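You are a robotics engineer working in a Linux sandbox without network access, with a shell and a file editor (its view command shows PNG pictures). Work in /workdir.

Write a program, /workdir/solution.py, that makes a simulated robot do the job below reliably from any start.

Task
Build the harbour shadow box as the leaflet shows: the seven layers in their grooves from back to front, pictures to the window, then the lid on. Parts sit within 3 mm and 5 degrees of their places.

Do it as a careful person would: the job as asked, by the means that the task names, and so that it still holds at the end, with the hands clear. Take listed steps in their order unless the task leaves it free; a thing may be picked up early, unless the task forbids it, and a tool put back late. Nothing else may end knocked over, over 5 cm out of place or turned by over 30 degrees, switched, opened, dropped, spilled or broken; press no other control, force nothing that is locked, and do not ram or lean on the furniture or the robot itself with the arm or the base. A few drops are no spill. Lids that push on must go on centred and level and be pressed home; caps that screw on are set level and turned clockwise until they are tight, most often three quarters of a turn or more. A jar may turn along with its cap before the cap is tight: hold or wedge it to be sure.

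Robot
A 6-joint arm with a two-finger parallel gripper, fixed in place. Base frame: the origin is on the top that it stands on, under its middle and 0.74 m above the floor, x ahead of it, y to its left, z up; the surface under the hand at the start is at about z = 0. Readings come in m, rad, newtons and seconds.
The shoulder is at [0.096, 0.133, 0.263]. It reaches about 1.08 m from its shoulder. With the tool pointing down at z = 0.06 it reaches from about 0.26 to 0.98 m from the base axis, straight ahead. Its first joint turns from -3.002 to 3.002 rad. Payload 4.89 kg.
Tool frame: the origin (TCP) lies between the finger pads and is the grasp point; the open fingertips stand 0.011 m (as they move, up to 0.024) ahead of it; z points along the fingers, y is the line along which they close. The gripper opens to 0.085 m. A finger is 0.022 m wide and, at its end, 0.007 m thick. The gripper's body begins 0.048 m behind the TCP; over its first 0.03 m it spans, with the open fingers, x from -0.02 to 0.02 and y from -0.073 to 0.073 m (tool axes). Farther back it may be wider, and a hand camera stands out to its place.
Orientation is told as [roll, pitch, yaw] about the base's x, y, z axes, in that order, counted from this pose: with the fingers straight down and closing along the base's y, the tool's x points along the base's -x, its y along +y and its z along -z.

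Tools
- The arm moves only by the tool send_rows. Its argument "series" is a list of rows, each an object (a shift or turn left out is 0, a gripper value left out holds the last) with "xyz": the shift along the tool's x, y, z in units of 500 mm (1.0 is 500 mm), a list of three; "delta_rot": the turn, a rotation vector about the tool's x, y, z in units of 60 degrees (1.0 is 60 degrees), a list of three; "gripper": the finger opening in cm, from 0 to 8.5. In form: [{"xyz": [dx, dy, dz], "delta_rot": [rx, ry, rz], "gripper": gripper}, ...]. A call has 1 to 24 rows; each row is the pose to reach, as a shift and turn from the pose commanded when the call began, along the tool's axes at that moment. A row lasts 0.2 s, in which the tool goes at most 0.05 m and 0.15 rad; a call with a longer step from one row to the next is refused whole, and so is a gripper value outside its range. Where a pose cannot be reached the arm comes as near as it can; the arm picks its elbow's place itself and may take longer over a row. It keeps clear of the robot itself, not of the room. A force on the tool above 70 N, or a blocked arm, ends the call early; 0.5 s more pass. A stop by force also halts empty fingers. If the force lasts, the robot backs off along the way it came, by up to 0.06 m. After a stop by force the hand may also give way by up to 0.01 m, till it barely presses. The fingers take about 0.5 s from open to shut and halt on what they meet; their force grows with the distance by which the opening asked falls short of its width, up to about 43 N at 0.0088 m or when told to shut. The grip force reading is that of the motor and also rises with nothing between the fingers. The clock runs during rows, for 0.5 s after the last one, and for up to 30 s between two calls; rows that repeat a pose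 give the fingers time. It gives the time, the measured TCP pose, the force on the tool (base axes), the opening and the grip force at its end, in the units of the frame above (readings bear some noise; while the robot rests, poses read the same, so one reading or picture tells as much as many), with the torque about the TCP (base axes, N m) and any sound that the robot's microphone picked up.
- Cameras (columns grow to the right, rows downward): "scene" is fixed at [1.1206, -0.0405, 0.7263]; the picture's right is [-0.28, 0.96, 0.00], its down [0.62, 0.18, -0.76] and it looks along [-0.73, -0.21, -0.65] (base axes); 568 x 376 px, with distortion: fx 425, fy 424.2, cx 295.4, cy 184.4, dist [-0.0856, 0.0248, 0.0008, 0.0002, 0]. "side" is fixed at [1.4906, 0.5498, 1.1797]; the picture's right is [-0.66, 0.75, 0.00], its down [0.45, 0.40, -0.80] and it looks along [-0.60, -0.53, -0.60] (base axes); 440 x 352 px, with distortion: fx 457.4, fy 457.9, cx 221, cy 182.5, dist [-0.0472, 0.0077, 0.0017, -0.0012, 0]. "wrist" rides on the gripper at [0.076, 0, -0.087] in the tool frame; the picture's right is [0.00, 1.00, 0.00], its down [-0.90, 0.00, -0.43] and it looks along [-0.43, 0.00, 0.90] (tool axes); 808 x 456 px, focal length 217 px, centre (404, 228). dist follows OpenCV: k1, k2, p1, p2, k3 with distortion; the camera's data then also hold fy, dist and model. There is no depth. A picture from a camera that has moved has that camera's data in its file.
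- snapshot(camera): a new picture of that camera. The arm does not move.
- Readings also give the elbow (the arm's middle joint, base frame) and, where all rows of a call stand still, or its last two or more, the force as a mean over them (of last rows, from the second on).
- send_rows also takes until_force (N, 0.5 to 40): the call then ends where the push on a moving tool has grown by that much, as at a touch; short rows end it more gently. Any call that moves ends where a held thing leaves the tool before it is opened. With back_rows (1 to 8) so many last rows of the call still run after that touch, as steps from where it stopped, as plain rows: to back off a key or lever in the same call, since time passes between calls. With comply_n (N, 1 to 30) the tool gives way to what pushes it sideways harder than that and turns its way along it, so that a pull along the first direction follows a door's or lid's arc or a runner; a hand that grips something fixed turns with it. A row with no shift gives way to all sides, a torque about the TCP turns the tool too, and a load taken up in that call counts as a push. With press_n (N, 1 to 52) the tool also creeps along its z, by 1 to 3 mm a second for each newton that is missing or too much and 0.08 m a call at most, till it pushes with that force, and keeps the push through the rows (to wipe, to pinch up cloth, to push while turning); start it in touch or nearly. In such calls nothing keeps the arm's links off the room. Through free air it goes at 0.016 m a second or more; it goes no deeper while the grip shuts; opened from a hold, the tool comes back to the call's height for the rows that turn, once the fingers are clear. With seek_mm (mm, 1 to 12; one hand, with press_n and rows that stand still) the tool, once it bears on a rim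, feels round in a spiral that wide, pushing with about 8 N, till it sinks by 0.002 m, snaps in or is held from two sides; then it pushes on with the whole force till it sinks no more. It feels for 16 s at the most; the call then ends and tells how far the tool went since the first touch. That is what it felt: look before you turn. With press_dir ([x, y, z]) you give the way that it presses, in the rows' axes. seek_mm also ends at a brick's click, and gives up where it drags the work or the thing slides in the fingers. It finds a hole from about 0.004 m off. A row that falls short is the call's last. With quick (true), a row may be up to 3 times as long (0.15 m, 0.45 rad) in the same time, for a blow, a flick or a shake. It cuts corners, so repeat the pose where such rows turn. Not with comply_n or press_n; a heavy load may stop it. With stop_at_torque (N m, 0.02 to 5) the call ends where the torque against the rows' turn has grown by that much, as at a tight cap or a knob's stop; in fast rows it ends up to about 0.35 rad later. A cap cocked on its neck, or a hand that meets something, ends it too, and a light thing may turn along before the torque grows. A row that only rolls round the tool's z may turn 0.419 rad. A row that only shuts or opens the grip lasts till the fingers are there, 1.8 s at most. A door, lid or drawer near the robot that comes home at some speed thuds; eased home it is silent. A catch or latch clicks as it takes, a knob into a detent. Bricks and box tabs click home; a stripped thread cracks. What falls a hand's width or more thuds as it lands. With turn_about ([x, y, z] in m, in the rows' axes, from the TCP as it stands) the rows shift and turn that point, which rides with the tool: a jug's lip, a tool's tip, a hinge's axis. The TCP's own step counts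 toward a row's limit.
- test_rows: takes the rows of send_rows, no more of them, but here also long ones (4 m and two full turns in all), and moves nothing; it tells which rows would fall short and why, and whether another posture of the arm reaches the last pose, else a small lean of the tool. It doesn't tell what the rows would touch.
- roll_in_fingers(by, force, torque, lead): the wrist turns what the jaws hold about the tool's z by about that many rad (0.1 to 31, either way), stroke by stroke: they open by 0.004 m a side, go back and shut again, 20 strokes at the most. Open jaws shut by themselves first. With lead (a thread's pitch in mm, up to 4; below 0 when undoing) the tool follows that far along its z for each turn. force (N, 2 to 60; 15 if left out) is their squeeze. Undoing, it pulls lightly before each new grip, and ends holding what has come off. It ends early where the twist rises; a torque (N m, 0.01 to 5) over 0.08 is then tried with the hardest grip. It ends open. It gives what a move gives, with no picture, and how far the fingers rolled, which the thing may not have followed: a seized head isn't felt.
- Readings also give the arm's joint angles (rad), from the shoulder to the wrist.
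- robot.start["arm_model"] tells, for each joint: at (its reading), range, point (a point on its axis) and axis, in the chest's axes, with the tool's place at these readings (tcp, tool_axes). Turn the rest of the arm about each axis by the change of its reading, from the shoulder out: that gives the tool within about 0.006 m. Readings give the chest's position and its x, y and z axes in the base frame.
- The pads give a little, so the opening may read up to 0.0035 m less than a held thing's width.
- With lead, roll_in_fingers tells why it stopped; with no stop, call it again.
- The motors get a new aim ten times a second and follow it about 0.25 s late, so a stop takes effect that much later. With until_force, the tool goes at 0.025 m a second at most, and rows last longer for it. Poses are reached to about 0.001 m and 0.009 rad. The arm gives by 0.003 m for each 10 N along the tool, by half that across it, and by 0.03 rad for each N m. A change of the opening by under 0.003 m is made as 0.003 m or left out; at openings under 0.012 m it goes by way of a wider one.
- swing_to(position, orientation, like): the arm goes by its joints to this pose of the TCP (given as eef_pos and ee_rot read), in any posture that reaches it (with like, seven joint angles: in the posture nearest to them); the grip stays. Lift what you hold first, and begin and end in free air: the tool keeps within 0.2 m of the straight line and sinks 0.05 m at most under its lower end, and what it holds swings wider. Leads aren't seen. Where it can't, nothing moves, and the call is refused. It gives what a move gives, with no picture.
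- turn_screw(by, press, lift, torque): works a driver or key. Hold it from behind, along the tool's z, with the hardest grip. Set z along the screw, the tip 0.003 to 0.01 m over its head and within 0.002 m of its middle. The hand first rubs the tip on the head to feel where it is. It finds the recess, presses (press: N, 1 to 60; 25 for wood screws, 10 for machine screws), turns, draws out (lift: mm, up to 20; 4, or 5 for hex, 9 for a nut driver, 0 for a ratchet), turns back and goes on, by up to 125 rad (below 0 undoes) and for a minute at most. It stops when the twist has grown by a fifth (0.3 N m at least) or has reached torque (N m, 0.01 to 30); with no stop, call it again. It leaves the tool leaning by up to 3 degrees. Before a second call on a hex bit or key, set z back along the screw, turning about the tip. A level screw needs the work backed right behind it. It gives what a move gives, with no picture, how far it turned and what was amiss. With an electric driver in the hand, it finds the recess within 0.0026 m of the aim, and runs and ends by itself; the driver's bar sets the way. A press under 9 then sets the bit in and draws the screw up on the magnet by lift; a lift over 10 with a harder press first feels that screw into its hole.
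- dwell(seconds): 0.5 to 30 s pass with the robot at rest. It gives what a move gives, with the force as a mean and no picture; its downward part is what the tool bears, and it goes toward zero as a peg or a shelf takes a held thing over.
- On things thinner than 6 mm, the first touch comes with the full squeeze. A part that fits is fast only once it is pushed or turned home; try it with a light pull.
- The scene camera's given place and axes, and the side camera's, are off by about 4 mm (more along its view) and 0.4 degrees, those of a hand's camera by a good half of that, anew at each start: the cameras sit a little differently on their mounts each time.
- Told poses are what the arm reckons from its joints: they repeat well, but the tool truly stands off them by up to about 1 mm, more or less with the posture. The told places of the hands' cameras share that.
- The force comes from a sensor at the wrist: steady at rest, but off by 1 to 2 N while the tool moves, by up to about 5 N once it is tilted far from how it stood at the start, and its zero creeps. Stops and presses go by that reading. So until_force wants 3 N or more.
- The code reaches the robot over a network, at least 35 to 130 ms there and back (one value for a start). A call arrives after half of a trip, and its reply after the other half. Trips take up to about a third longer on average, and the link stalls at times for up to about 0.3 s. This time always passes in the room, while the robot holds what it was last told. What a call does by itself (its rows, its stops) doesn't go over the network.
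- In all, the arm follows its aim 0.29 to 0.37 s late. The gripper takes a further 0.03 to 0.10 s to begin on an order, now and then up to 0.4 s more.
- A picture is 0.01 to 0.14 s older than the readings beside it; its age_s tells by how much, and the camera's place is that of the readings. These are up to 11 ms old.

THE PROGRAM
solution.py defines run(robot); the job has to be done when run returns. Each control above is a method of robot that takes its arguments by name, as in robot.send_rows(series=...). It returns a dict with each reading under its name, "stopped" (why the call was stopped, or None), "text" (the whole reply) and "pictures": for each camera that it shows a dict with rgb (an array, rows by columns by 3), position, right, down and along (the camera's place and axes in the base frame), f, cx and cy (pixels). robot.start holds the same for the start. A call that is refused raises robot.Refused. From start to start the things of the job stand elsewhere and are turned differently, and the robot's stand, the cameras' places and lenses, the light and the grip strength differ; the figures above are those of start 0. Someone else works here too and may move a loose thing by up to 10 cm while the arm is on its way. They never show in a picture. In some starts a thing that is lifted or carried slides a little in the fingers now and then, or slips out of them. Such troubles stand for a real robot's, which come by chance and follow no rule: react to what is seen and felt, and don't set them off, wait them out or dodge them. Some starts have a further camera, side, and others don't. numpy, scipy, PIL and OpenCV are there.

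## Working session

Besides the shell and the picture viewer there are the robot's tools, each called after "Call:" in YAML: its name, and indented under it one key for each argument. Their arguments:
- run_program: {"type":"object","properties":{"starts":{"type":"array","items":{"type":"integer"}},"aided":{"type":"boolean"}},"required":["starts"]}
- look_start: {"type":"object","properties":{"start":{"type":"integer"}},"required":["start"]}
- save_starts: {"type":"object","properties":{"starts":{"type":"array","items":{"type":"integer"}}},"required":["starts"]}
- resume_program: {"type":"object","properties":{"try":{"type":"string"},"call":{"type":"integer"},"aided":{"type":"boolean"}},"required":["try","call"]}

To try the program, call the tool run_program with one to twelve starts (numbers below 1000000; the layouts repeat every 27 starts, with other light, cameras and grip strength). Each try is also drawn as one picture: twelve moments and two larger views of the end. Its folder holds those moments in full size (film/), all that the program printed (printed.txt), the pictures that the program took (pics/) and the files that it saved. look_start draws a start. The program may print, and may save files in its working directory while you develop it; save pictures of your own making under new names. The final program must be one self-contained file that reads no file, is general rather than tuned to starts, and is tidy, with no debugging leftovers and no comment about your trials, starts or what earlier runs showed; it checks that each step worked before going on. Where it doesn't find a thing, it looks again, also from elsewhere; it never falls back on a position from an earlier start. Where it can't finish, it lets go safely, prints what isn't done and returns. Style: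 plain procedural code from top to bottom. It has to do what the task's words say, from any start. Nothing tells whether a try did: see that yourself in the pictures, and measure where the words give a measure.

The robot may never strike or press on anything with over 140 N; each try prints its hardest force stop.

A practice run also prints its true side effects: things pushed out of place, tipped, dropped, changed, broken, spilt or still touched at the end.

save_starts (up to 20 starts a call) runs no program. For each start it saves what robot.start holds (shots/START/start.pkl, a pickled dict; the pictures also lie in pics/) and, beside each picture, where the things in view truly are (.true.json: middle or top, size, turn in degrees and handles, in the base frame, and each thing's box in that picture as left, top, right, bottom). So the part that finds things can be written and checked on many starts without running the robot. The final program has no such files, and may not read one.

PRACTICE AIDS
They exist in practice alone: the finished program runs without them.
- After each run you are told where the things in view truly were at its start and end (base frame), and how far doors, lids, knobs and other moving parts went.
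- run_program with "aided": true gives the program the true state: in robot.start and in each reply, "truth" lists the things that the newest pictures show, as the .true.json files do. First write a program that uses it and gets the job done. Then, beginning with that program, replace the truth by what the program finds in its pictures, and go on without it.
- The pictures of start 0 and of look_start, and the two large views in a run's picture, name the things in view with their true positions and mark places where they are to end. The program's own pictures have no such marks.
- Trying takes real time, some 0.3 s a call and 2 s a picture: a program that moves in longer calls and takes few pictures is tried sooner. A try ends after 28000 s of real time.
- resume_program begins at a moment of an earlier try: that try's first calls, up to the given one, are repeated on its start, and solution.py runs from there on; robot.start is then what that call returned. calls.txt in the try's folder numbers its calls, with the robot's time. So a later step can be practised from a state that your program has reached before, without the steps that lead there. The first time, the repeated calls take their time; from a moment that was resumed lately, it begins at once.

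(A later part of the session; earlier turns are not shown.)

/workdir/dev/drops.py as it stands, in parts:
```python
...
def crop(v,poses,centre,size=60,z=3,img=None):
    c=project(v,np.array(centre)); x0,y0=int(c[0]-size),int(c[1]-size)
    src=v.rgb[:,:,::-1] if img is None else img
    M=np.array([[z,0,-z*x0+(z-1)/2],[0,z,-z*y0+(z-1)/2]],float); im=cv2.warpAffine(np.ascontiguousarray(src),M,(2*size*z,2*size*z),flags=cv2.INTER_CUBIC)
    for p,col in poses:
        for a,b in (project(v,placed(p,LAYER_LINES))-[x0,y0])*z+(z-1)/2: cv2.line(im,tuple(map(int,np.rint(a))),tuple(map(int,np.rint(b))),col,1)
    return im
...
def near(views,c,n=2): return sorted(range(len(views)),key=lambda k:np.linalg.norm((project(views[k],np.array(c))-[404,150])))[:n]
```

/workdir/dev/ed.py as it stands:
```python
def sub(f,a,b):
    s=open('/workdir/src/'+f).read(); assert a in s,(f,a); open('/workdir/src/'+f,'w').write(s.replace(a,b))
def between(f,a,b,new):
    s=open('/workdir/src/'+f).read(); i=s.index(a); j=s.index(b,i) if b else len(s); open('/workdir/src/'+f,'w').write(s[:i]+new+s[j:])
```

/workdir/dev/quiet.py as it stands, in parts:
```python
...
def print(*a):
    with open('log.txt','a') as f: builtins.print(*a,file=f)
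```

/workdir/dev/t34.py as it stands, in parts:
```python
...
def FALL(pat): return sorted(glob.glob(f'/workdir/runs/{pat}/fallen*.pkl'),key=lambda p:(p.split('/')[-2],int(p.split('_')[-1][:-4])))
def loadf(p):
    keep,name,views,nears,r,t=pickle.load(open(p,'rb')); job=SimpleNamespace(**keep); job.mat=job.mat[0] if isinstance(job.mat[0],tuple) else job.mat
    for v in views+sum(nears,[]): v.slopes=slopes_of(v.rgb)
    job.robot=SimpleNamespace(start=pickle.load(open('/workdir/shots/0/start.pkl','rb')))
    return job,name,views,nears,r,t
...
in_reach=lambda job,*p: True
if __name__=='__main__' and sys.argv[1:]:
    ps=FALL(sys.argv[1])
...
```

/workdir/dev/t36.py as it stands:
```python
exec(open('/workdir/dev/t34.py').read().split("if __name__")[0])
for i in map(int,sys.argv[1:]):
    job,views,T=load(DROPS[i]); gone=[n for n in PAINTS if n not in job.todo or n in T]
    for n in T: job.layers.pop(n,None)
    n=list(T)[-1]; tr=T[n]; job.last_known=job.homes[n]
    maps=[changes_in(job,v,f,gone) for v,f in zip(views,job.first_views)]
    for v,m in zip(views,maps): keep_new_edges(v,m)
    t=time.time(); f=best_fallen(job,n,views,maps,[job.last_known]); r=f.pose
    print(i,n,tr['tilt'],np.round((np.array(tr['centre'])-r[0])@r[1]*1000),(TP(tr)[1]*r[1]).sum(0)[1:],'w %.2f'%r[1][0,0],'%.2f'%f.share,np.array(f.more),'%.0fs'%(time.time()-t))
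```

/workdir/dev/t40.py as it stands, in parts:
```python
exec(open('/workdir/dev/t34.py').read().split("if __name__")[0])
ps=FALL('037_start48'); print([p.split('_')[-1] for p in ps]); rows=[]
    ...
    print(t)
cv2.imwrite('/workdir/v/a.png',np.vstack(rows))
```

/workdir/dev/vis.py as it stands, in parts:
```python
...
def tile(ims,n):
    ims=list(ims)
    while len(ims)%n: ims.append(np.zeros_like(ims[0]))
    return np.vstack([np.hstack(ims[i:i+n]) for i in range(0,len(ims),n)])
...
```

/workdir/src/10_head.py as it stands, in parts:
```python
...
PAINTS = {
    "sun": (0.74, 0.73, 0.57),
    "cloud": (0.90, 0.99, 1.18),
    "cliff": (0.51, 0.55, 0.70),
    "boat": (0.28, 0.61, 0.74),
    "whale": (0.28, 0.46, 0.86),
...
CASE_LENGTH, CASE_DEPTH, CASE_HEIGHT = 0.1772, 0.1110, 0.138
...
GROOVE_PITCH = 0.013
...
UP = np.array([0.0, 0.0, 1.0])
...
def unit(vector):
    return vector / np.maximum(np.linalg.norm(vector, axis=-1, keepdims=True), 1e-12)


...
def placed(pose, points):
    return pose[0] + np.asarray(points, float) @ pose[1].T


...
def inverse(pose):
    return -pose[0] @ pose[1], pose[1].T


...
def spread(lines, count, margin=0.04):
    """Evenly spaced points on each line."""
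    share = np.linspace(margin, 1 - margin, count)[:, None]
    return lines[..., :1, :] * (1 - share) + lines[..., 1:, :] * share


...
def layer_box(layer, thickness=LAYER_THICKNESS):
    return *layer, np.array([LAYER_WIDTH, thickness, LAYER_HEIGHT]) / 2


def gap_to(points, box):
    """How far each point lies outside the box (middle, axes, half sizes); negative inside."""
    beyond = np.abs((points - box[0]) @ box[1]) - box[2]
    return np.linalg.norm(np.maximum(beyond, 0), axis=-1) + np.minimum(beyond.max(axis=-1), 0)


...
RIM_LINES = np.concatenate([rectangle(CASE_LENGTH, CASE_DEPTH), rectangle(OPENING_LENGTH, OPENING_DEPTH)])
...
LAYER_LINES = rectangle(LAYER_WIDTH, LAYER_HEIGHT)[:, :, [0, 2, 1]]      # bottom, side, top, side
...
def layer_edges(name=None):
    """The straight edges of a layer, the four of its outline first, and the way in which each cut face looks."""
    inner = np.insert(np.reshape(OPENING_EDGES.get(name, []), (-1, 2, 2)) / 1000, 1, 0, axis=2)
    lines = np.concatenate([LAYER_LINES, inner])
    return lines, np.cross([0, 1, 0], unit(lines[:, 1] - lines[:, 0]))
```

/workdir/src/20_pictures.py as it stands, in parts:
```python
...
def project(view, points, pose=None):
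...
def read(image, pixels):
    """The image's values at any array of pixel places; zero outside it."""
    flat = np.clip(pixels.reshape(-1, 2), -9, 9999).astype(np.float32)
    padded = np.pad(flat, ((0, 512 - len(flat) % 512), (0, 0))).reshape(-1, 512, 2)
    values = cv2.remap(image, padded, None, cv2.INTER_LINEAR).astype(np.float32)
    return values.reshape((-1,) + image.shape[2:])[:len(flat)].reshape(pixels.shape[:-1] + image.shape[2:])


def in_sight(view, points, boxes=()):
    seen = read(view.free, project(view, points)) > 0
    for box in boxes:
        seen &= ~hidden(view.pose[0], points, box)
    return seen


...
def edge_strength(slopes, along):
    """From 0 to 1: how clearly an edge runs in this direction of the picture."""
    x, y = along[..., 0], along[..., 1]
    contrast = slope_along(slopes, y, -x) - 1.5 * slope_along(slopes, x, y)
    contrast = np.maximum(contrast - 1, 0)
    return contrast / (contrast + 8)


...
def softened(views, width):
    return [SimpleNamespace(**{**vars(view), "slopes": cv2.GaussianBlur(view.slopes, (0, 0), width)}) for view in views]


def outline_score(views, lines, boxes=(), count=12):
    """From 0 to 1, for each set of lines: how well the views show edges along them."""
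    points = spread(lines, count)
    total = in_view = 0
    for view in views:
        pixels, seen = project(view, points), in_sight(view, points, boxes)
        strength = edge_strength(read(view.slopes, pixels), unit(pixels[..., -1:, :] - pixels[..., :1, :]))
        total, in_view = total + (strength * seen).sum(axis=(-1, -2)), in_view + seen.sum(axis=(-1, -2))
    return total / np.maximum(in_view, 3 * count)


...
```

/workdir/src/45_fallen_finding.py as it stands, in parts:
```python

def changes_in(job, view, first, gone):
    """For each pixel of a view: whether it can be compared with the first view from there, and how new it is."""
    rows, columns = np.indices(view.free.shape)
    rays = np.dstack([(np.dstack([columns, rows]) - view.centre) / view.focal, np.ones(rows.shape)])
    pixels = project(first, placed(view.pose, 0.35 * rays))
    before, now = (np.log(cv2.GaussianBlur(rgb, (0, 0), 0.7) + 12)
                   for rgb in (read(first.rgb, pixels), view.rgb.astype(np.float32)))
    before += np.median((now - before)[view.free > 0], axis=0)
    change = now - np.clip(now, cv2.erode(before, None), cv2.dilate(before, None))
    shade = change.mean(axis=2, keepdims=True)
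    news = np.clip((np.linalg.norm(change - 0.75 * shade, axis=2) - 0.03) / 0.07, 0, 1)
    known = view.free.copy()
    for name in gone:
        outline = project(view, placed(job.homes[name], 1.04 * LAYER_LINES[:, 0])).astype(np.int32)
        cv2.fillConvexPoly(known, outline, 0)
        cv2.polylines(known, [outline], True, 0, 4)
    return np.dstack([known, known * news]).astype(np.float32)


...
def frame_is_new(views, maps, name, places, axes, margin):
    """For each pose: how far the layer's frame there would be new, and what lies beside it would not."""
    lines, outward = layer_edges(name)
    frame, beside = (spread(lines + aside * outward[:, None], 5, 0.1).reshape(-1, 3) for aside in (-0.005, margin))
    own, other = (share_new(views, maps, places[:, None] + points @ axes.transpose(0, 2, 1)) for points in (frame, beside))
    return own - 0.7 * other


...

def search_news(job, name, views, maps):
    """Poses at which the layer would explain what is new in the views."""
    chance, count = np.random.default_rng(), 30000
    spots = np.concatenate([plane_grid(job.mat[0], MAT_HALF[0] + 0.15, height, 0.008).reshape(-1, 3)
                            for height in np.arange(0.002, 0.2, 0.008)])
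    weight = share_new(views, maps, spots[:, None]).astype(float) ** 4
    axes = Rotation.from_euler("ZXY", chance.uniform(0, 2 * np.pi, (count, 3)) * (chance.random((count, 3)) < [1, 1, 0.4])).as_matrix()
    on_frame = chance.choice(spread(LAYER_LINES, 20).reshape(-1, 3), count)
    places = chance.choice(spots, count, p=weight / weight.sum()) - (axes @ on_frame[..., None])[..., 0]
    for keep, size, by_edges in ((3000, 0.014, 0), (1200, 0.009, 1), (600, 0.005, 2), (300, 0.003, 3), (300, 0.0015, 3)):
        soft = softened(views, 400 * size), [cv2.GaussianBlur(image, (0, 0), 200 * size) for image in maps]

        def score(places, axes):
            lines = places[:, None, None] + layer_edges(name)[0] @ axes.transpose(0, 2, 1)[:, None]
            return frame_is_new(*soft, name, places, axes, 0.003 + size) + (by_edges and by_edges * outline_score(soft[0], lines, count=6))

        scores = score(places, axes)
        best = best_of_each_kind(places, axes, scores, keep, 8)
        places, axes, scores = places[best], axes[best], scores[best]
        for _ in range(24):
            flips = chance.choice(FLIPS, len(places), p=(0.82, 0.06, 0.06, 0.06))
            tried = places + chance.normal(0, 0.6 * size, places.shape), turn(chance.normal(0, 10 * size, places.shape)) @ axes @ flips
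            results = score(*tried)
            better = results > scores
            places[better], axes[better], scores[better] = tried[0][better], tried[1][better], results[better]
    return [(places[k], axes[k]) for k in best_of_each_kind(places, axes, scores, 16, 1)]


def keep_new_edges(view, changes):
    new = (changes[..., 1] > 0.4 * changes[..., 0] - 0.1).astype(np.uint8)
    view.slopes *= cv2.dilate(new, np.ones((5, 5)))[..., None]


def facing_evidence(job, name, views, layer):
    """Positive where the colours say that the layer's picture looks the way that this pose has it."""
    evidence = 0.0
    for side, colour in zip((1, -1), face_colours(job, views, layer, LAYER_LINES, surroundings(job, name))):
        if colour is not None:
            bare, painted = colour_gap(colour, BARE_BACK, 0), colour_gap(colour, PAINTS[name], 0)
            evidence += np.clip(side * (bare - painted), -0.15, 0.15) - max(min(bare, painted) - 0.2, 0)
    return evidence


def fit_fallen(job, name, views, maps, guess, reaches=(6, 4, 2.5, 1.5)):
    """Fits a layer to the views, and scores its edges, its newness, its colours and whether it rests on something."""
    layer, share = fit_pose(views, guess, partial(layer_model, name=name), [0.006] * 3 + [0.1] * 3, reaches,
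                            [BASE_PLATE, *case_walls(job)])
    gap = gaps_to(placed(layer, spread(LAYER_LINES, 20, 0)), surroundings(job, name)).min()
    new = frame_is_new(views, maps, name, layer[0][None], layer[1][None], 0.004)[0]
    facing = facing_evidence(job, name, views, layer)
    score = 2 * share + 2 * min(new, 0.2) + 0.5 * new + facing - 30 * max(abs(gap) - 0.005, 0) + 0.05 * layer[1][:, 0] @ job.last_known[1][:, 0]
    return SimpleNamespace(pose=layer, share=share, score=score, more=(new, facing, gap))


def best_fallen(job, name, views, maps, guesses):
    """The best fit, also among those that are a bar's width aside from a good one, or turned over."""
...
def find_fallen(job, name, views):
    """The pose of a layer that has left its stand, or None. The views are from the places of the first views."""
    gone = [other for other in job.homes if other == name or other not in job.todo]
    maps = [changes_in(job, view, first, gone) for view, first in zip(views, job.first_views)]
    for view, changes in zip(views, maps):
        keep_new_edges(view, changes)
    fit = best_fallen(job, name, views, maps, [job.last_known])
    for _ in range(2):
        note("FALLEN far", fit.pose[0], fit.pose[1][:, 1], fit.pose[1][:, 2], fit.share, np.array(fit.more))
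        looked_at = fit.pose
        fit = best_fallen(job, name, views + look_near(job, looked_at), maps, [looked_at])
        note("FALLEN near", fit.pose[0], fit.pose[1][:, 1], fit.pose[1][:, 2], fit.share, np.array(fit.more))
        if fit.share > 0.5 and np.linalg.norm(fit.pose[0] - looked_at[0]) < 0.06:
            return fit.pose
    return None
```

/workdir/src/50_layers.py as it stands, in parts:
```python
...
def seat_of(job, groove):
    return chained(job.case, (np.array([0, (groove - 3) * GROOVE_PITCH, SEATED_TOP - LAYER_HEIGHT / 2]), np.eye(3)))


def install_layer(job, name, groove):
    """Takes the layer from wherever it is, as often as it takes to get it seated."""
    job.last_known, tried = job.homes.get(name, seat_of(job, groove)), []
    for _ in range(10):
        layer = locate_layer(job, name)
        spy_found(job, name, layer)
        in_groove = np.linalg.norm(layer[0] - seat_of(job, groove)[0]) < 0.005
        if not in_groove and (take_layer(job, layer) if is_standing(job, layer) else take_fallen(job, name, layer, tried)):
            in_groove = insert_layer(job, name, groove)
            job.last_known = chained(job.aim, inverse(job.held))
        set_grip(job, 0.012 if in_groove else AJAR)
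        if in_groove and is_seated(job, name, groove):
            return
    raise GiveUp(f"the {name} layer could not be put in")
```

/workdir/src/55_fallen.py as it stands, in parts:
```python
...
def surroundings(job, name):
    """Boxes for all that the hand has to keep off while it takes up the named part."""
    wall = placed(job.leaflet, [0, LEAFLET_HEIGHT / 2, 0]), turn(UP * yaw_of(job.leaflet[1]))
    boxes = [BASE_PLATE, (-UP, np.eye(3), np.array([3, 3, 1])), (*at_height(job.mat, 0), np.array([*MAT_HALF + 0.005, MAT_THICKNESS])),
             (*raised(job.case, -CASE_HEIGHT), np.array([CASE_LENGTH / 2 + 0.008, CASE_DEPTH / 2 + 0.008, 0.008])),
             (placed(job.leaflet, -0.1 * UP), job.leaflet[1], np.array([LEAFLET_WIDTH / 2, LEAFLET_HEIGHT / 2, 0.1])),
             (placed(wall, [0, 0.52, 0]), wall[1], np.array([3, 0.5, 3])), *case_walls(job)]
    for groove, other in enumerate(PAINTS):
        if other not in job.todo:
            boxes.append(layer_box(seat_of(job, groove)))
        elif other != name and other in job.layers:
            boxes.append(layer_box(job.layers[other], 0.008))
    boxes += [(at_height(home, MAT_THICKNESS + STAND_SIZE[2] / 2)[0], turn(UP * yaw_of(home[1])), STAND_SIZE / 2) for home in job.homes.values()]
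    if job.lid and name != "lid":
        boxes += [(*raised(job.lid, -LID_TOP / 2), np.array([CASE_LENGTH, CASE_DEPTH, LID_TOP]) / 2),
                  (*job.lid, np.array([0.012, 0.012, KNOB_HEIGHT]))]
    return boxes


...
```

```bash
cd /workdir; cat > /tmp/e.py <<'EOF'
exec(open('/workdir/dev/ed.py').read())
F='45_fallen_finding.py'
sub(F,'''def changes_in(job, view, first, gone):
''','''def covered(view, pose, corners):
    """The pixels that lie within the outline of these corners of a thing."""
    outline = cv2.convexHull(np.clip(project(view, placed(pose, corners)), -9999, 9999).astype(np.int32))
    return cv2.dilate(cv2.fillConvexPoly(np.zeros_like(view.free), outline, 1), np.ones((5, 5))) > 0


def changed_by_work(job, name, view):
    """The pixels that show the places from which layers were taken, or the layers that are in their grooves."""
    front = np.vstack([RIM_LINES[6] - UP * 0.015, RIM_LINES[6] - UP * (CASE_HEIGHT - 0.015)])
    inside = covered(view, job.case, RIM_LINES[4:, 0])
    if placed(inverse(job.case), view.pose[0])[1] > 0:
        inside |= covered(view, job.case, front)
    masks = [covered(view, home, 1.04 * LAYER_LINES[:, 0]) for other, home in job.homes.items() if other == name or other not in job.todo]
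    masks += [covered(view, seat, LAYER_LINES[:, 0]) & inside for seat in seated_layers(job)]
    return np.any(masks + [view.free == 0], axis=0)


def changes_in(job, name, view, first):
''')
between(F,'''    known = view.free.copy()
''','''    return np.dstack([known''','''    known = ~changed_by_work(job, name, view)
''')
sub(F,'''    gone = [other for other in job.homes if other == name or other not in job.todo]
    maps = [changes_in(job, view, first, gone) for''','''    maps = [changes_in(job, name, view, first) for''')
sub(F,'''    score = 2 * share + 2 * min(new, 0.2) + 0.5 * new + facing - 30 * max(abs(gap) - 0.005, 0) + 0.05 * layer[1][:, 0] @ job.last_known[1][:, 0]
    return SimpleNamespace(pose=layer, share=share, score=score, more=(new, facing, gap))''','''    middle = placed(layer, 0.7 * spread(LAYER_LINES, 10).reshape(-1, 3))
    overlap = sum(np.mean(gap_to(middle, layer_box(seat, GROOVE_PITCH)) < 0) for seat in seated_layers(job))
    score = (2 * share + 2 * min(new, 0.2) + 0.5 * new + facing - 30 * max(abs(gap) - 0.005, 0) - 1.5 * overlap
             + 0.05 * layer[1][:, 0] @ job.last_known[1][:, 0])
    return SimpleNamespace(pose=layer, share=share, score=score, more=(new, facing, gap, overlap))''')
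sub('50_layers.py','''def install_layer(''','''def seated_layers(job):
    return [seat_of(job, groove) for groove, name in enumerate(PAINTS) if name not in job.todo]


def install_layer(''')
sub('55_fallen.py','''    for groove, other in enumerate(PAINTS):
        if other not in job.todo:
            boxes.append(layer_box(seat_of(job, groove)))
        elif other != name and other in job.layers:
            boxes.append(layer_box(job.layers[other], 0.008))
''','''    boxes += [layer_box(seat) for seat in seated_layers(job)]
    boxes += [layer_box(layer, 0.008) for other, layer in job.layers.items() if other != name and other in job.todo]
''')
s=open('/workdir/dev/t36.py').read().replace("changes_in(job,v,f,gone)","changes_in(job,n,v,f)"); open('/workdir/dev/t36.py','w').write(s)
EOF
python3 /tmp/e.py; python3 -c "
exec(open('/workdir/dev/off.py').read()); print(RIM_LINES[4:])"; cat dev/drops.py; (python3 dev/t34.py 037_start48 0 1 > /tmp/o1 2>&1 &  python3 dev/t34.py 037_start48 4 5 > /tmp/o2 2>&1; wait); cat /tmp/o1 /tmp/o2
```

```text
[[[-0.08 -0.05  0.  ]
  [ 0.08 -0.05  0.  ]]

 [[ 0.08 -0.05  0.  ]
  [ 0.08  0.05  0.  ]]

 [[ 0.08  0.05  0.  ]
  [-0.08  0.05  0.  ]]

 [[-0.08  0.05  0.  ]
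  [-0.08 -0.05  0.  ]]]
exec(open('/workdir/dev/off.py').read())
def load(p):
    keep,views,T=pickle.load(open(p,'rb')); job=SimpleNamespace(**keep); job.mat=job.mat[0] if isinstance(job.mat[0],tuple) else job.mat
    for v in views: v.slopes=slopes_of(v.rgb)
    return job,views,T
DROPS=sorted(glob.glob('/workdir/runs/035_*/case*.pkl'),key=lambda p:(p.split('/')[-2],int(p.split('_')[-1][:-4])))
def crop(v,poses,centre,size=60,z=3,img=None):
    c=project(v,np.array(centre)); x0,y0=int(c[0]-size),int(c[1]-size)
    src=v.rgb[:,:,::-1] if img is None else img
    M=np.array([[z,0,-z*x0+(z-1)/2],[0,z,-z*y0+(z-1)/2]],float); im=cv2.warpAffine(np.ascontiguousarray(src),M,(2*size*z,2*size*z),flags=cv2.INTER_CUBIC)
    for p,col in poses:
        for a,b in (project(v,placed(p,LAYER_LINES))-[x0,y0])*z+(z-1)/2: cv2.line(im,tuple(map(int,np.rint(a))),tuple(map(int,np.rint(b))),col,1)
    return im
def TP(t):
    R=turn(UP*np.radians(t['yaw']))@turn([np.radians(t['tilt']),0,0]); return np.array(t['centre'],float),np.stack([-R[:,0],R[:,2],R[:,1]],1)
def near(views,c,n=2): return sorted(range(len(views)),key=lambda k:np.linalg.norm((project(views[k],np.array(c))-[404,150])))[:n]
037_start48/fallen_152 whale 122 was [  3. -54.  85.] [-0.23  0.35] now [-0.  0. -1.] [-0.43 -0.43] 29s
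    RECOVER grip 532 0 bar 1.0 [12.5 17. ] [-0.07  0.01 -0.01] [0. 1. 0.] [-0.57 -0.62 -0.54] -2.231 -2.152
    opening 0.024 [0. 0. 6.] 2.303142547607422
037_start48/fallen_189 whale 122 was [  3. -54.  86.] [-0.23  0.35] now [-0.  0. -1.] [-0.43 -0.43] 29s
    RECOVER grip 529 0 bar 1.0 [12.31 17.  ] [-0.07  0.01 -0.01] [0. 1. 0.] [-0.57 -0.62 -0.54] -2.23 -2.152
    opening 0.024 [0. 0. 6.] 2.3349177837371826
037_start48/fallen_353 kelp 65 was [50. 71. 62.] [-0.88 -0.21] now [  32.   27. -167.] [-0.9  -0.19] 29s
    RECOVER grip 2044 11 1 0.267 [62.22 17.75] [0.02 0.   0.04] [-0.26  0.   -0.97] [-0.96  0.12 -0.24] -2.781 0.949
    opening 0.024 [ 0.  0. 35.] 2.2893996238708496
037_start48/fallen_390 kelp 65 was [46. 89. 42.] [-0.9  -0.51] now [  49.  -13. -158.] [-0.33 -0.22] 29s
    RECOVER grip 1740 5 1 0.37 [27.94 11.98] [0.01 0.   0.04] [-0.5   0.   -0.87] [-0.88 -0.31 -0.36] -3.565 0.949
    opening 0.024 [ 0.  0. 35.] 1.8379936218261719
```

```bash
cd /workdir; cat > dev/t41.py <<'EOF'
exec(open('/workdir/dev/t34.py').read().split("if __name__")[0])
p=FALL(sys.argv[1])[int(sys.argv[2])]
QUIET[0]=False
job,name,views,nears,r,t=loadf(p); print(t, job.last_known[0], job.case[0], job.todo, len(nears))
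maps=[changes_in(job,name,v,f) for v,f in zip(views,job.first_views)]
for v,m in zip(views,maps): keep_new_edges(v,m)
f=best_fallen(job,name,views,maps,[job.last_known]); print(f.pose[0],f.pose[1][:,1],f.score,f.share,f.more)
ims=[]
for k in near(views,t['centre'],4):
    ims.append(crop(views[k],[(f.pose,(0,0,255))],t['centre'],size=110,z=2))
for k in near(views,t['centre'],4):
    ims.append(crop(views[k],[(f.pose,(0,0,255))],t['centre'],size=110,z=2,img=(np.dstack([maps[k][...,0]*100,maps[k][...,1]*255,maps[k][...,1]*255])).astype(np.uint8)))
cv2.imwrite('/workdir/v/a.png',np.vstack([np.hstack(ims[:4]),np.hstack(ims[4:])]))
EOF
python3 dev/t41.py 037_start48 4
```

```text
{'name': 'kelp layer', 'centre': [0.524, -0.285, 0.096], 'size': [0.152, 0.114, 0.002], 'yaw': 151.0, 'tilt': 65, 'foot_top_z': [0.009, 0.182]} [ 0.51 -0.21  0.23] [ 0.48 -0.21  0.15] ['kelp', 'lid'] 1
    FITS 2.01 2.01 1.86 1.86 1.77 1.74
[ 0.69 -0.25  0.08] [ 0.   -0.89 -0.45] 2.0133884718037214 0.6973532796317606 (np.float32(0.20923203), np.float64(0.15), np.float64(-0.00560560188459387), np.float64(0.0))
```

View /workdir/v/a.png

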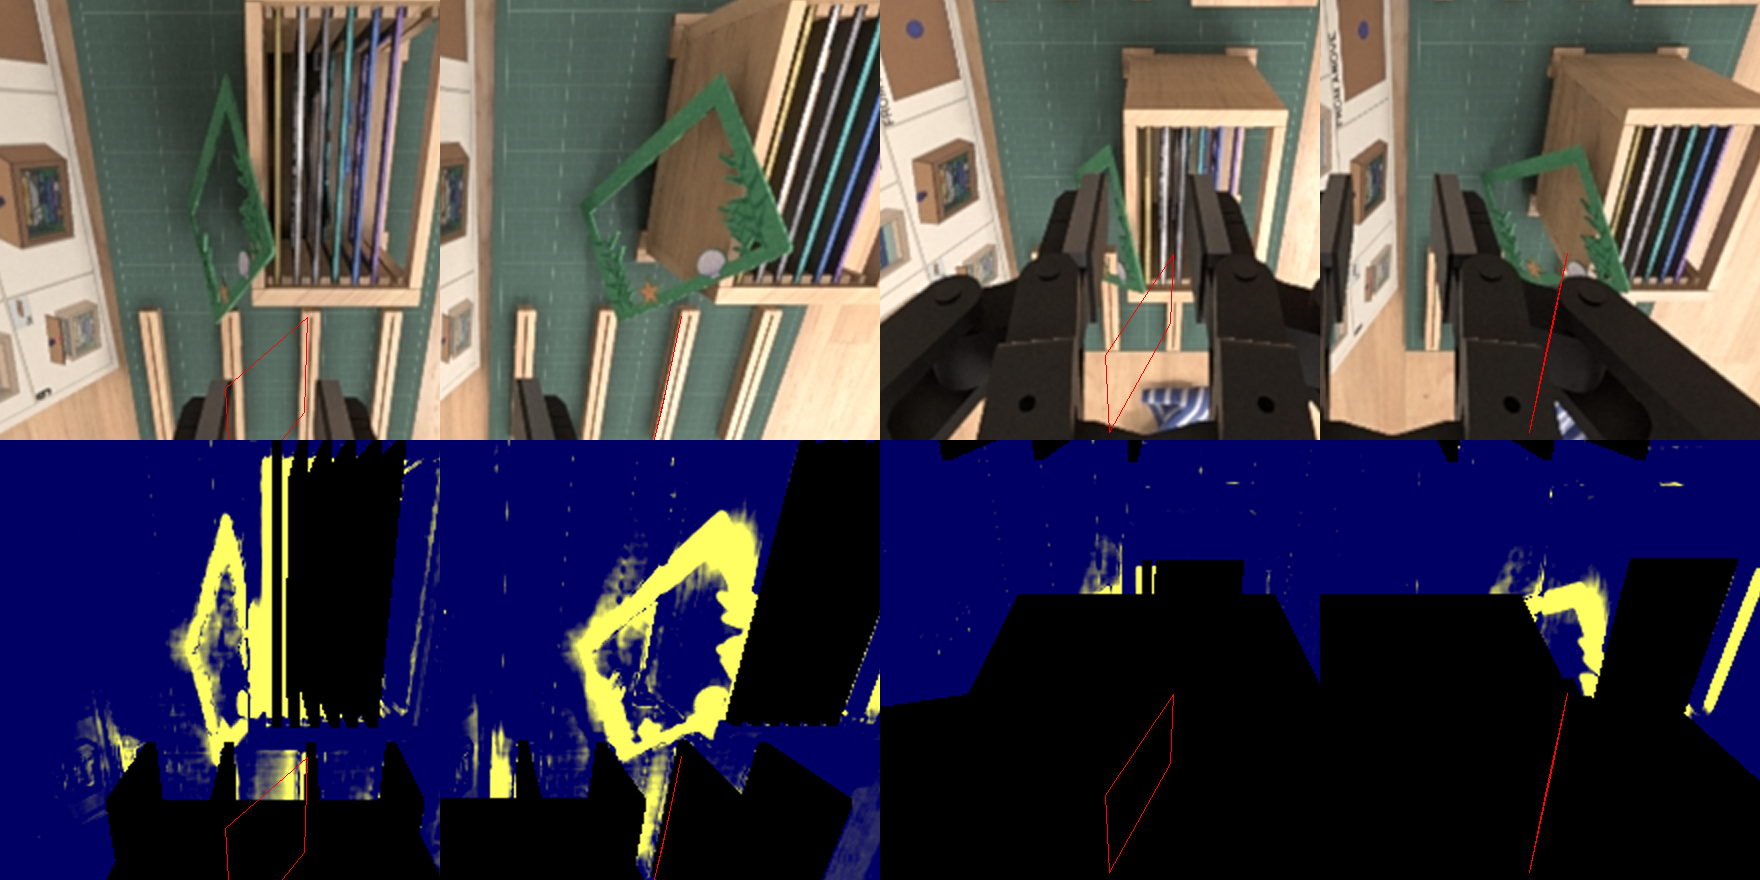

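```bash
cd /workdir; cat > dev/t42.py <<'EOF'
exec(open('/workdir/dev/t34.py').read().split("if __name__")[0])
p=FALL(sys.argv[1])[int(sys.argv[2])]
job,name,views,nears,r,t=loadf(p)
maps=[changes_in(job,name,v,f) for v,f in zip(views,job.first_views)]
for v,m in zip(views,maps): keep_new_edges(v,m)
c=np.array(t['centre']); rng=np.random.default_rng(0)
axes=Rotation.random(20000,random_state=1).as_matrix(); places=np.tile(c,(len(axes),1))
size=0.005
soft = softened(views, 400 * size), [cv2.GaussianBlur(image, (0, 0), 200 * size) for image in maps]
sc=frame_is_new(*soft,name,places,axes,0.003+size)
fits=sorted([fit_fallen(job,name,views,maps,(c,axes[k])) for k in np.argsort(-sc)[:12]],key=lambda f:-f.score)
T=fits[0]; print('true',T.pose[0],T.score,T.share,np.array(T.more))
for size,by in ((0.014,0),(0.009,1),(0.005,2),(0.003,3),(0.0015,3)):
    soft = softened(views, 400 * size), [cv2.GaussianBlur(image, (0, 0), 200 * size) for image in maps]
    print(size,frame_is_new(*soft,name,T.pose[0][None],T.pose[1][None],0.003+size),outline_score(soft[0],placed(T.pose,layer_edges(name)[0])[None],count=6))
_b=best_of_each_kind
def best_of_each_kind(places,axes,scores,count,alike):
    k=_b(places,axes,scores,count,alike)
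    d=np.linalg.norm(places[k]-T.pose[0],axis=1); a=np.abs((axes[k]*T.pose[1]).sum(1)).min(1)
    good=(d<0.025)&(a>0.9)
    print('  kept',len(k),'top',scores[k[0]],'last',scores[k[-1]],'near true',good.sum(),np.nonzero(good)[0][:3],scores[k][good][:3])
    return k
for i in range(2):
    t0=time.time(); search_news(job,name,views,maps); print(time.time()-t0)
EOF
python3 dev/t42.py 037_start48 4
```

```text
true [ 0.52 -0.29  0.1 ] 2.467737843349317 0.773524720893142 [ 0.38  0.3  -0.    0.  ]
0.014 [0.48] [0.26]
0.009 [0.49] [0.29]
0.005 [0.46] [0.33]
0.003 [0.43] [0.36]
0.0015 [0.4] [0.36]
  kept 3000 top 0.32830405 last 0.12033732 near true 0 [] []
  kept 1200 top 0.6894216757558527 last 0.33095887747816727 near true 9 [  0  31 169] [0.69 0.58 0.49]
  kept 600 top 1.1617183206626636 last 0.6410790365575381 near true 9 [10 58 68] [1.09 0.95 0.94]
  kept 300 top 1.7894801316866467 last 1.0985912596558598 near true 11 [33 40 50] [1.48 1.46 1.43]
  kept 295 top 1.7420649897246623 last 0.9757845060208281 near true 10 [57 58 67] [1.45 1.44 1.43]
  kept 16 top 1.8428889474300243 last 1.6085291120030538 near true 0 [] []
8.29871129989624
  kept 3000 top 0.30155867 last 0.12045731 near true 0 [] []
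  kept 1200 top 0.6793465128484887 last 0.33496812667163545 near true 3 [  2  81 288] [0.65 0.52 0.45]
  kept 600 top 1.2601553179971159 last 0.6485519223243349 near true 3 [ 52  63 291] [0.97 0.95 0.76]
  kept 300 top 1.8102257692036603 last 1.1005765023380318 near true 6 [76 82 94] [1.4  1.39 1.35]
  kept 292 top 1.8457902056694557 last 0.9632136260806194 near true 6 [ 92  94 115] [1.38 1.38 1.34]
  kept 16 top 1.934315033853487 last 1.6121369387366762 near true 0 [] []
8.178911685943604
```

```bash
cd /workdir; cat > /tmp/e.py <<'EOF'
exec(open('/workdir/dev/ed.py').read())
F='45_fallen_finding.py'
sub(F,'''    masks += [covered(view, seat, LAYER_LINES[:, 0]) & inside for seat in seated_layers(job)]
''','''    masks += [covered(view, seat, np.vstack([LAYER_LINES[:, 0], LAYER_LINES[:, 0] - [0, GROOVE_PITCH, 0]])) & inside
              for seat in seated_layers(job)]
''')
sub(F,'''    chance, count = np.random.default_rng(), 30000
''','''    chance, count = np.random.default_rng(), 30000
    views = [with_edges_at(view, changes[..., 1] > 0.3) for view, changes in zip(views, maps)]
''')
between(F,'def keep_new_edges','def facing_evidence','')
sub(F,'''def search_news(''','''def with_edges_at(view, mask):
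    return SimpleNamespace(**{**vars(view), "slopes": view.slopes * cv2.dilate(mask.astype(np.uint8), np.ones((5, 5)))[..., None]})


def search_news(''')
sub(F,'''    for view, changes in zip(views, maps):
        keep_new_edges(view, changes)
''','''    views = [with_edges_at(view, changes[..., 1] > 0.4 * changes[..., 0] - 0.1) for view, changes in zip(views, maps)]
''')
for f in ('t36','t41','t42'):
    s=open(f'/workdir/dev/{f}.py').read().replace("for v,m in zip(views,maps): keep_new_edges(v,m)","views=[with_edges_at(v,m[...,1]>0.4*m[...,0]-0.1) for v,m in zip(views,maps)]"); open(f'/workdir/dev/{f}.py','w').write(s)
EOF
python3 /tmp/e.py; python3 dev/t42.py 037_start48 4; ls runs/03[67]*/fallen*.pkl | wc -l
```

```text
true [ 0.52 -0.29  0.1 ] 2.467785202934782 0.7703349282296651 [ 0.39  0.3  -0.    0.  ]
0.014 [0.51] [0.26]
0.009 [0.52] [0.29]
0.005 [0.48] [0.33]
0.003 [0.45] [0.36]
0.0015 [0.41] [0.37]
  kept 3000 top 0.3787027 last 0.1191764 near true 2 [   0 1489] [0.38 0.15]
  kept 1200 top 0.5389264093350022 last 0.2655842785583741 near true 8 [0 1 6] [0.54 0.54 0.45]
  kept 600 top 0.8064948095601165 last 0.4026684485603057 near true 9 [1 7 8] [0.77 0.69 0.68]
  kept 300 top 1.163213954574771 last 0.5741935703890133 near true 10 [ 1 13 18] [1.11 0.93 0.92]
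  kept 298 top 1.1588264750148347 last 0.5027409463349323 near true 11 [ 3 15 17] [1.1  0.96 0.96]
  kept 16 top 1.2267968329884864 last 0.9878001196469768 near true 1 [2] [1.18]
8.729676961898804
  kept 3000 top 0.31472042 last 0.11875726 near true 0 [] []
  kept 1200 top 0.4994820337979418 last 0.26782254937221295 near true 2 [ 186 1093] [0.36 0.27]
  kept 600 top 0.8176967267550057 last 0.39824028555551527 near true 2 [ 39 152] [0.58 0.5 ]
  kept 300 top 1.206771033679504 last 0.5608448059866847 near true 2 [ 54 158] [0.79 0.64]
  kept 300 top 1.1549223750018522 last 0.48765478015849195 near true 2 [ 44 134] [0.85 0.67]
  kept 16 top 1.2007603752729015 last 1.0358225417741331 near true 0 [] []
8.159493923187256
34
```

```bash
cd /workdir; cat > dev/t43.py <<'EOF'
exec(open('/workdir/dev/t34.py').read().split("if __name__")[0])
p=FALL(sys.argv[1])[int(sys.argv[2])]
job,name,views,nears,r,t=loadf(p)
maps=[changes_in(job,name,v,f) for v,f in zip(views,job.first_views)]
views=[with_edges_at(v,m[...,1]>0.4*m[...,0]-0.1) for v,m in zip(views,maps)]
G=search_news(job,name,views,maps)
for g in G[:8]: print(g[0],g[1][:,1],frame_is_new(views,maps,name,g[0][None],g[1][None],0.0045))
ims=[]
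for k in range(len(views)):
    im=(np.dstack([maps[k][...,0]*100,maps[k][...,1]*255,maps[k][...,1]*255])).astype(np.uint8)
    im=cv2.addWeighted(im,0.6,np.ascontiguousarray(views[k].rgb[:,:,::-1]),0.4,0)
    for g,col in zip(G,[(0,0,255),(0,255,0),(255,0,255),(255,255,255)]):
        for a,b in project(views[k],placed(g,LAYER_LINES)): cv2.line(im,tuple(map(int,np.rint(a))),tuple(map(int,np.rint(b))),col,1)
    ims.append(im[:380,60:750])
cv2.imwrite('/workdir/v/a.png',np.vstack([np.hstack(ims[i:i+3]) for i in (0,3,6)]))
EOF
python3 dev/t43.py 037_start48 4
```

```text
[ 0.72 -0.2  -0.03] [ 0.06 -0.94 -0.33] [0.11]
[ 0.74 -0.21 -0.05] [0.01 1.   0.06] [0.18]
[ 0.73 -0.21 -0.01] [ 0.06 -0.94 -0.33] [0.16]
[ 0.7  -0.22  0.06] [0.01 1.   0.06] [0.25]
[ 0.71 -0.22  0.03] [-0.02  1.    0.07] [0.29]
[ 0.7  -0.38  0.03] [-0.01 -0.99 -0.1 ] [0.17]
[ 0.26 -0.39  0.05] [ 0.01 -1.   -0.1 ] [0.26]
[ 0.23 -0.38  0.02] [ 0.02 -1.   -0.09] [0.15]
```

View /workdir/v/a.png

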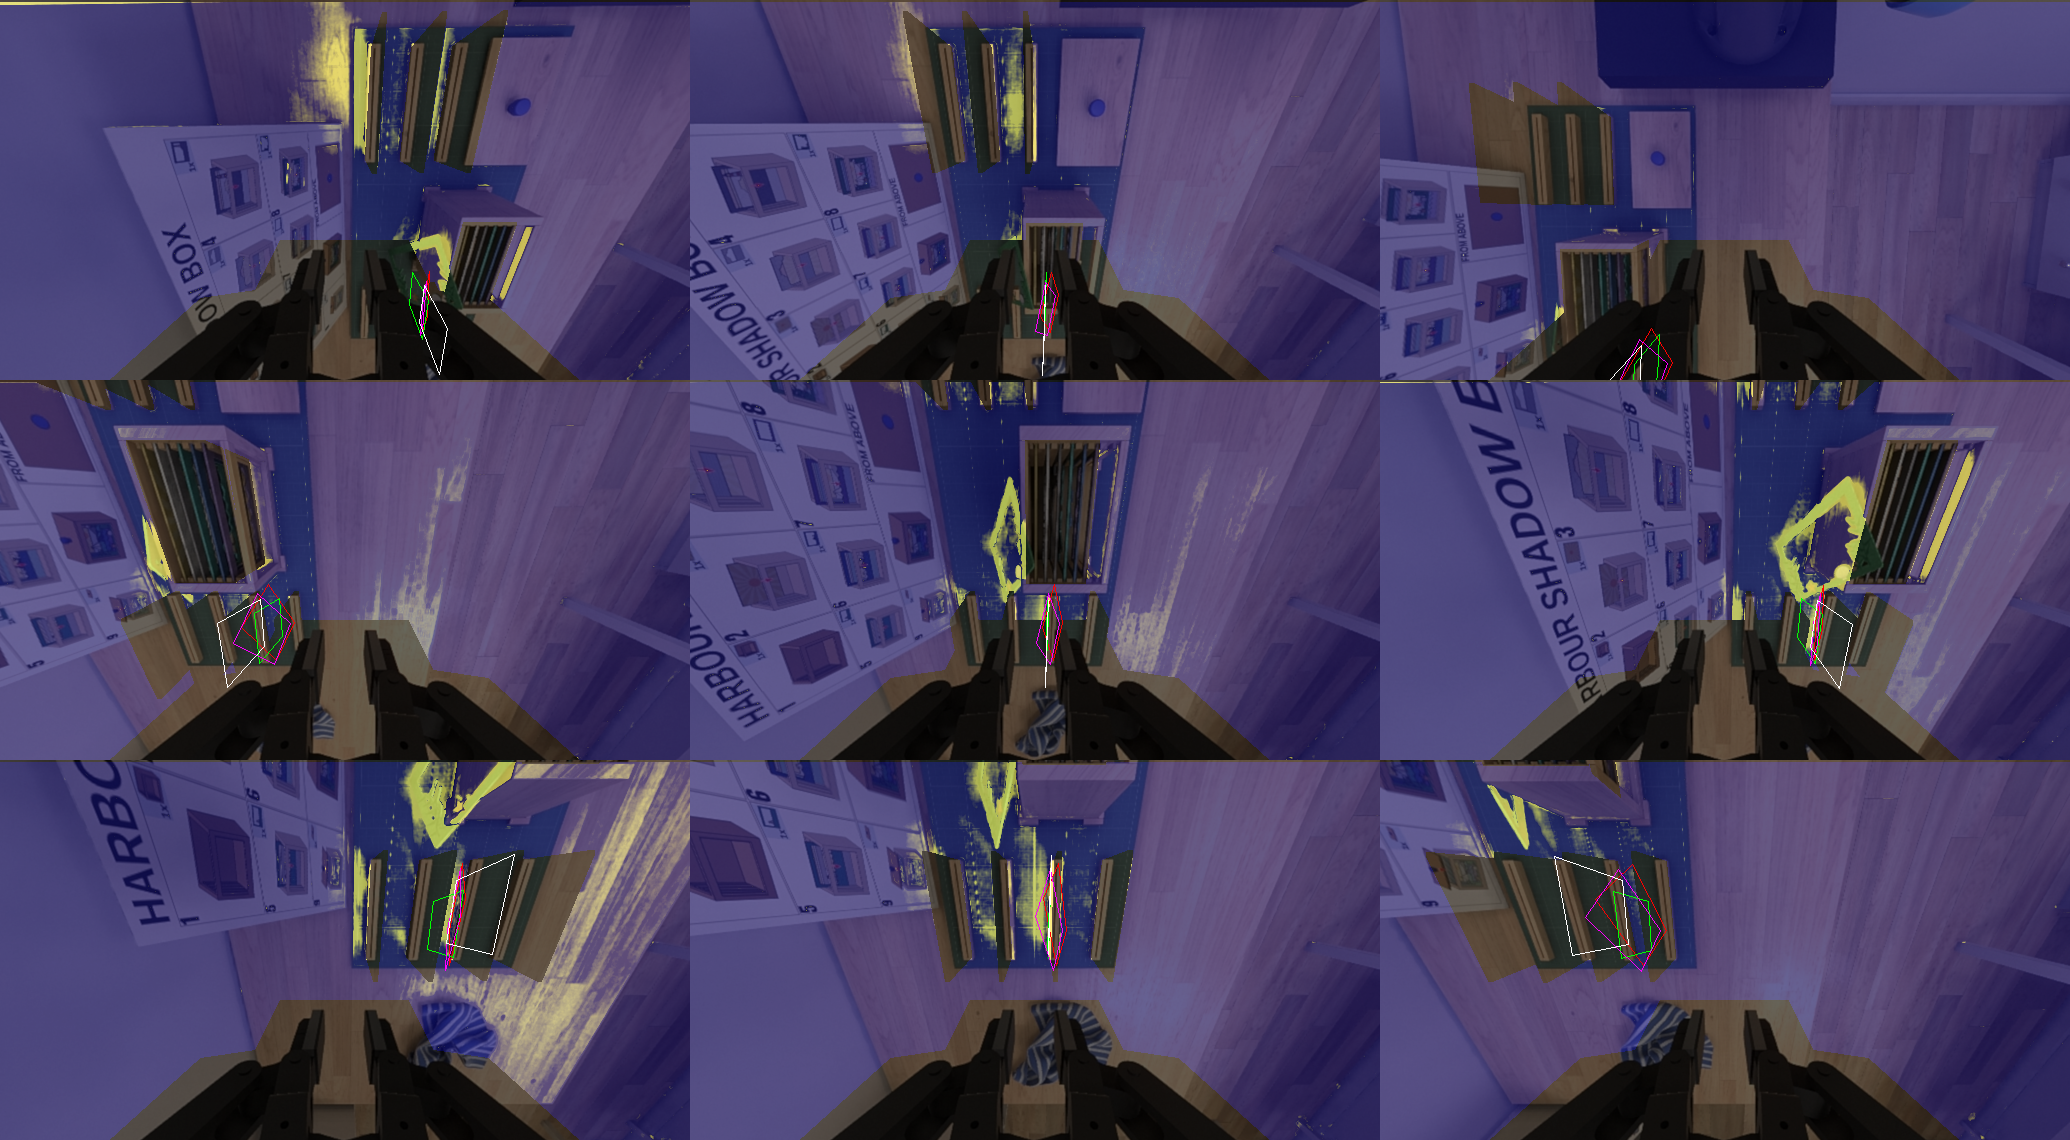

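```bash
cd /workdir; cat > /tmp/e.py <<'EOF'
exec(open('/workdir/dev/ed.py').read())
F='45_fallen_finding.py'
sub(F,'''            return frame_is_new(*soft, name, places, axes, 0.003 + size) + (by_edges and by_edges * outline_score(soft[0], lines, count=6))
''','''            sunk = np.maximum(-lines[..., 2].min(axis=(1, 2)) - size, 0)
            edges = by_edges and by_edges * outline_score(soft[0], lines, count=6)
            return frame_is_new(*soft, name, places, axes, 0.003 + size) + edges - 10 * sunk
''')
F='20_pictures.py'
sub(F,'''    """From 0 to 1, for each set of lines: how well the views show edges along them."""
    points = spread(lines, count)
''','''    """From 0 to 1, for each flat outline: how well those views that don't see it edge-on show edges along it."""
    points = spread(lines, count)
    normal = unit(np.cross(lines[:, 0, 1] - lines[:, 0, 0], lines[:, 1, 1] - lines[:, 1, 0]))
''')
sub(F,'''        pixels, seen = project(view, points), in_sight(view, points, boxes)
        strength = edge_strength(read(view.slopes, pixels), unit(pixels[..., -1:, :] - pixels[..., :1, :]))
''','''        facing = np.abs((unit(view.pose[0] - lines[:, 0, 0]) * normal).sum(axis=1))
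        pixels, seen = project(view, points), in_sight(view, points, boxes) * np.minimum(facing / 0.35, 1)[:, None, None]
        strength = edge_strength(read(view.slopes, pixels), unit(pixels[..., -1:, :] - pixels[..., :1, :]))
''')
EOF
python3 /tmp/e.py; python3 dev/t42.py 037_start48 4 & python3 dev/t42.py 037_start48 5 > /tmp/o2; wait; cat /tmp/o2
```

```text
true [ 0.52 -0.29  0.1 ] 2.467785202934782 0.7703349282296651 [ 0.39  0.3  -0.    0.  ]
0.014 [0.51] [0.25]
0.009 [0.52] [0.28]
0.005 [0.48] [0.32]
0.003 [0.45] [0.36]
0.0015 [0.41] [0.37]
  kept 3000 top 0.35508155822753906 last 0.10170240700244904 near true 2 [ 3 46] [0.29 0.24]
  kept 1200 top 0.5368384432524334 last 0.2525090972814671 near true 4 [ 10  88 157] [0.45 0.38 0.36]
  kept 600 top 0.8432472408616284 last 0.38017967084266 near true 10 [0 5 7] [0.84 0.66 0.66]
  kept 300 top 1.1170101080551054 last 0.5375509847152352 near true 10 [0 1 2] [1.12 1.1  1.03]
  kept 297 top 1.3057369157544674 last 0.45806450607733257 near true 12 [0 1 2] [1.31 1.24 1.17]
  kept 16 top 1.330321384520697 last 0.7993893947193381 near true 1 [0] [1.33]
8.821449279785156
  kept 3000 top 0.3525538444519043 last 0.10207749903202057 near true 0 [] []
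  kept 1200 top 0.5179650971085312 last 0.24970656299307956 near true 4 [ 1 19 51] [0.49 0.41 0.4 ]
  kept 600 top 0.7196120704694918 last 0.3839876169582952 near true 9 [ 2 10 13] [0.68 0.6  0.59]
  kept 300 top 1.0257268127410823 last 0.5408849581626429 near true 10 [ 0  8 12] [1.03 0.86 0.79]
  kept 296 top 1.006523679627402 last 0.4498308783514837 near true 9 [0 1 3] [1.01 0.98 0.94]
  kept 16 top 1.2170517201848154 last 0.7769367013930566 near true 1 [0] [1.22]
9.225183725357056
true [ 0.52 -0.29  0.1 ] 2.4971678431485644 0.8096 [ 0.4  0.3 -0.   0. ]
0.014 [0.51] [0.26]
0.009 [0.52] [0.29]
0.005 [0.49] [0.34]
0.003 [0.45] [0.37]
0.0015 [0.41] [0.39]
  kept 3000 top 0.3238063454627991 last 0.10324597358703613 near true 0 [] []
  kept 1200 top 0.474334068452402 last 0.24845603040327902 near true 6 [ 0 11 40] [0.47 0.43 0.4 ]
  kept 600 top 0.8203397888261568 last 0.37774085599807594 near true 10 [ 0  1 12] [0.82 0.73 0.6 ]
  kept 300 top 1.0267548400064814 last 0.5385227778084976 near true 12 [0 1 2] [1.03 0.97 0.95]
  kept 296 top 1.1509661826728042 last 0.4790148196019609 near true 12 [0 1 2] [1.15 1.03 1.02]
  kept 16 top 1.2523191407970673 last 0.7924494555167154 near true 2 [ 0 12] [1.25 0.82]
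9.407626628875732
  kept 3000 top 0.3277619481086731 last 0.10296192020177841 near true 2 [  5 753] [0.29 0.16]
  kept 1200 top 0.5321456289795428 last 0.2497017532121802 near true 9 [ 0  5 27] [0.53 0.46 0.42]
  kept 600 top 0.7864817934879098 last 0.3804122373094615 near true 10 [0 1 3] [0.79 0.79 0.68]
  kept 300 top 1.1454851878855024 last 0.5314591934522026 near true 14 [0 1 2] [1.15 1.13 1.12]
  kept 297 top 1.2895489109738691 last 0.4609458816835208 near true 16 [0 1 2] [1.29 1.16 1.14]
  kept 16 top 1.3089587673121477 last 0.7921303100776272 near true 2 [ 0 12] [1.31 0.83]
9.032786846160889
```

```bash
cd /workdir; (python3 dev/t34.py '036_*' > /tmp/o1 2>&1; python3 dev/t36.py 0 1 2 3 4 7 8 9 > /tmp/o3 2>&1) & (python3 dev/t34.py '037_*' > /tmp/o2 2>&1;  python3 dev/t36.py 10 11 12 13 14 15 16 17 18 > /tmp/o4 2>&1) ; wait; grep -v "^    " /tmp/o1 /tmp/o2 -h; cat /tmp/o3 /tmp/o4
```

```text
Still running in the background as job /tmp/bash_jobs.1000/40f7afce0647 (pid 19585).
```

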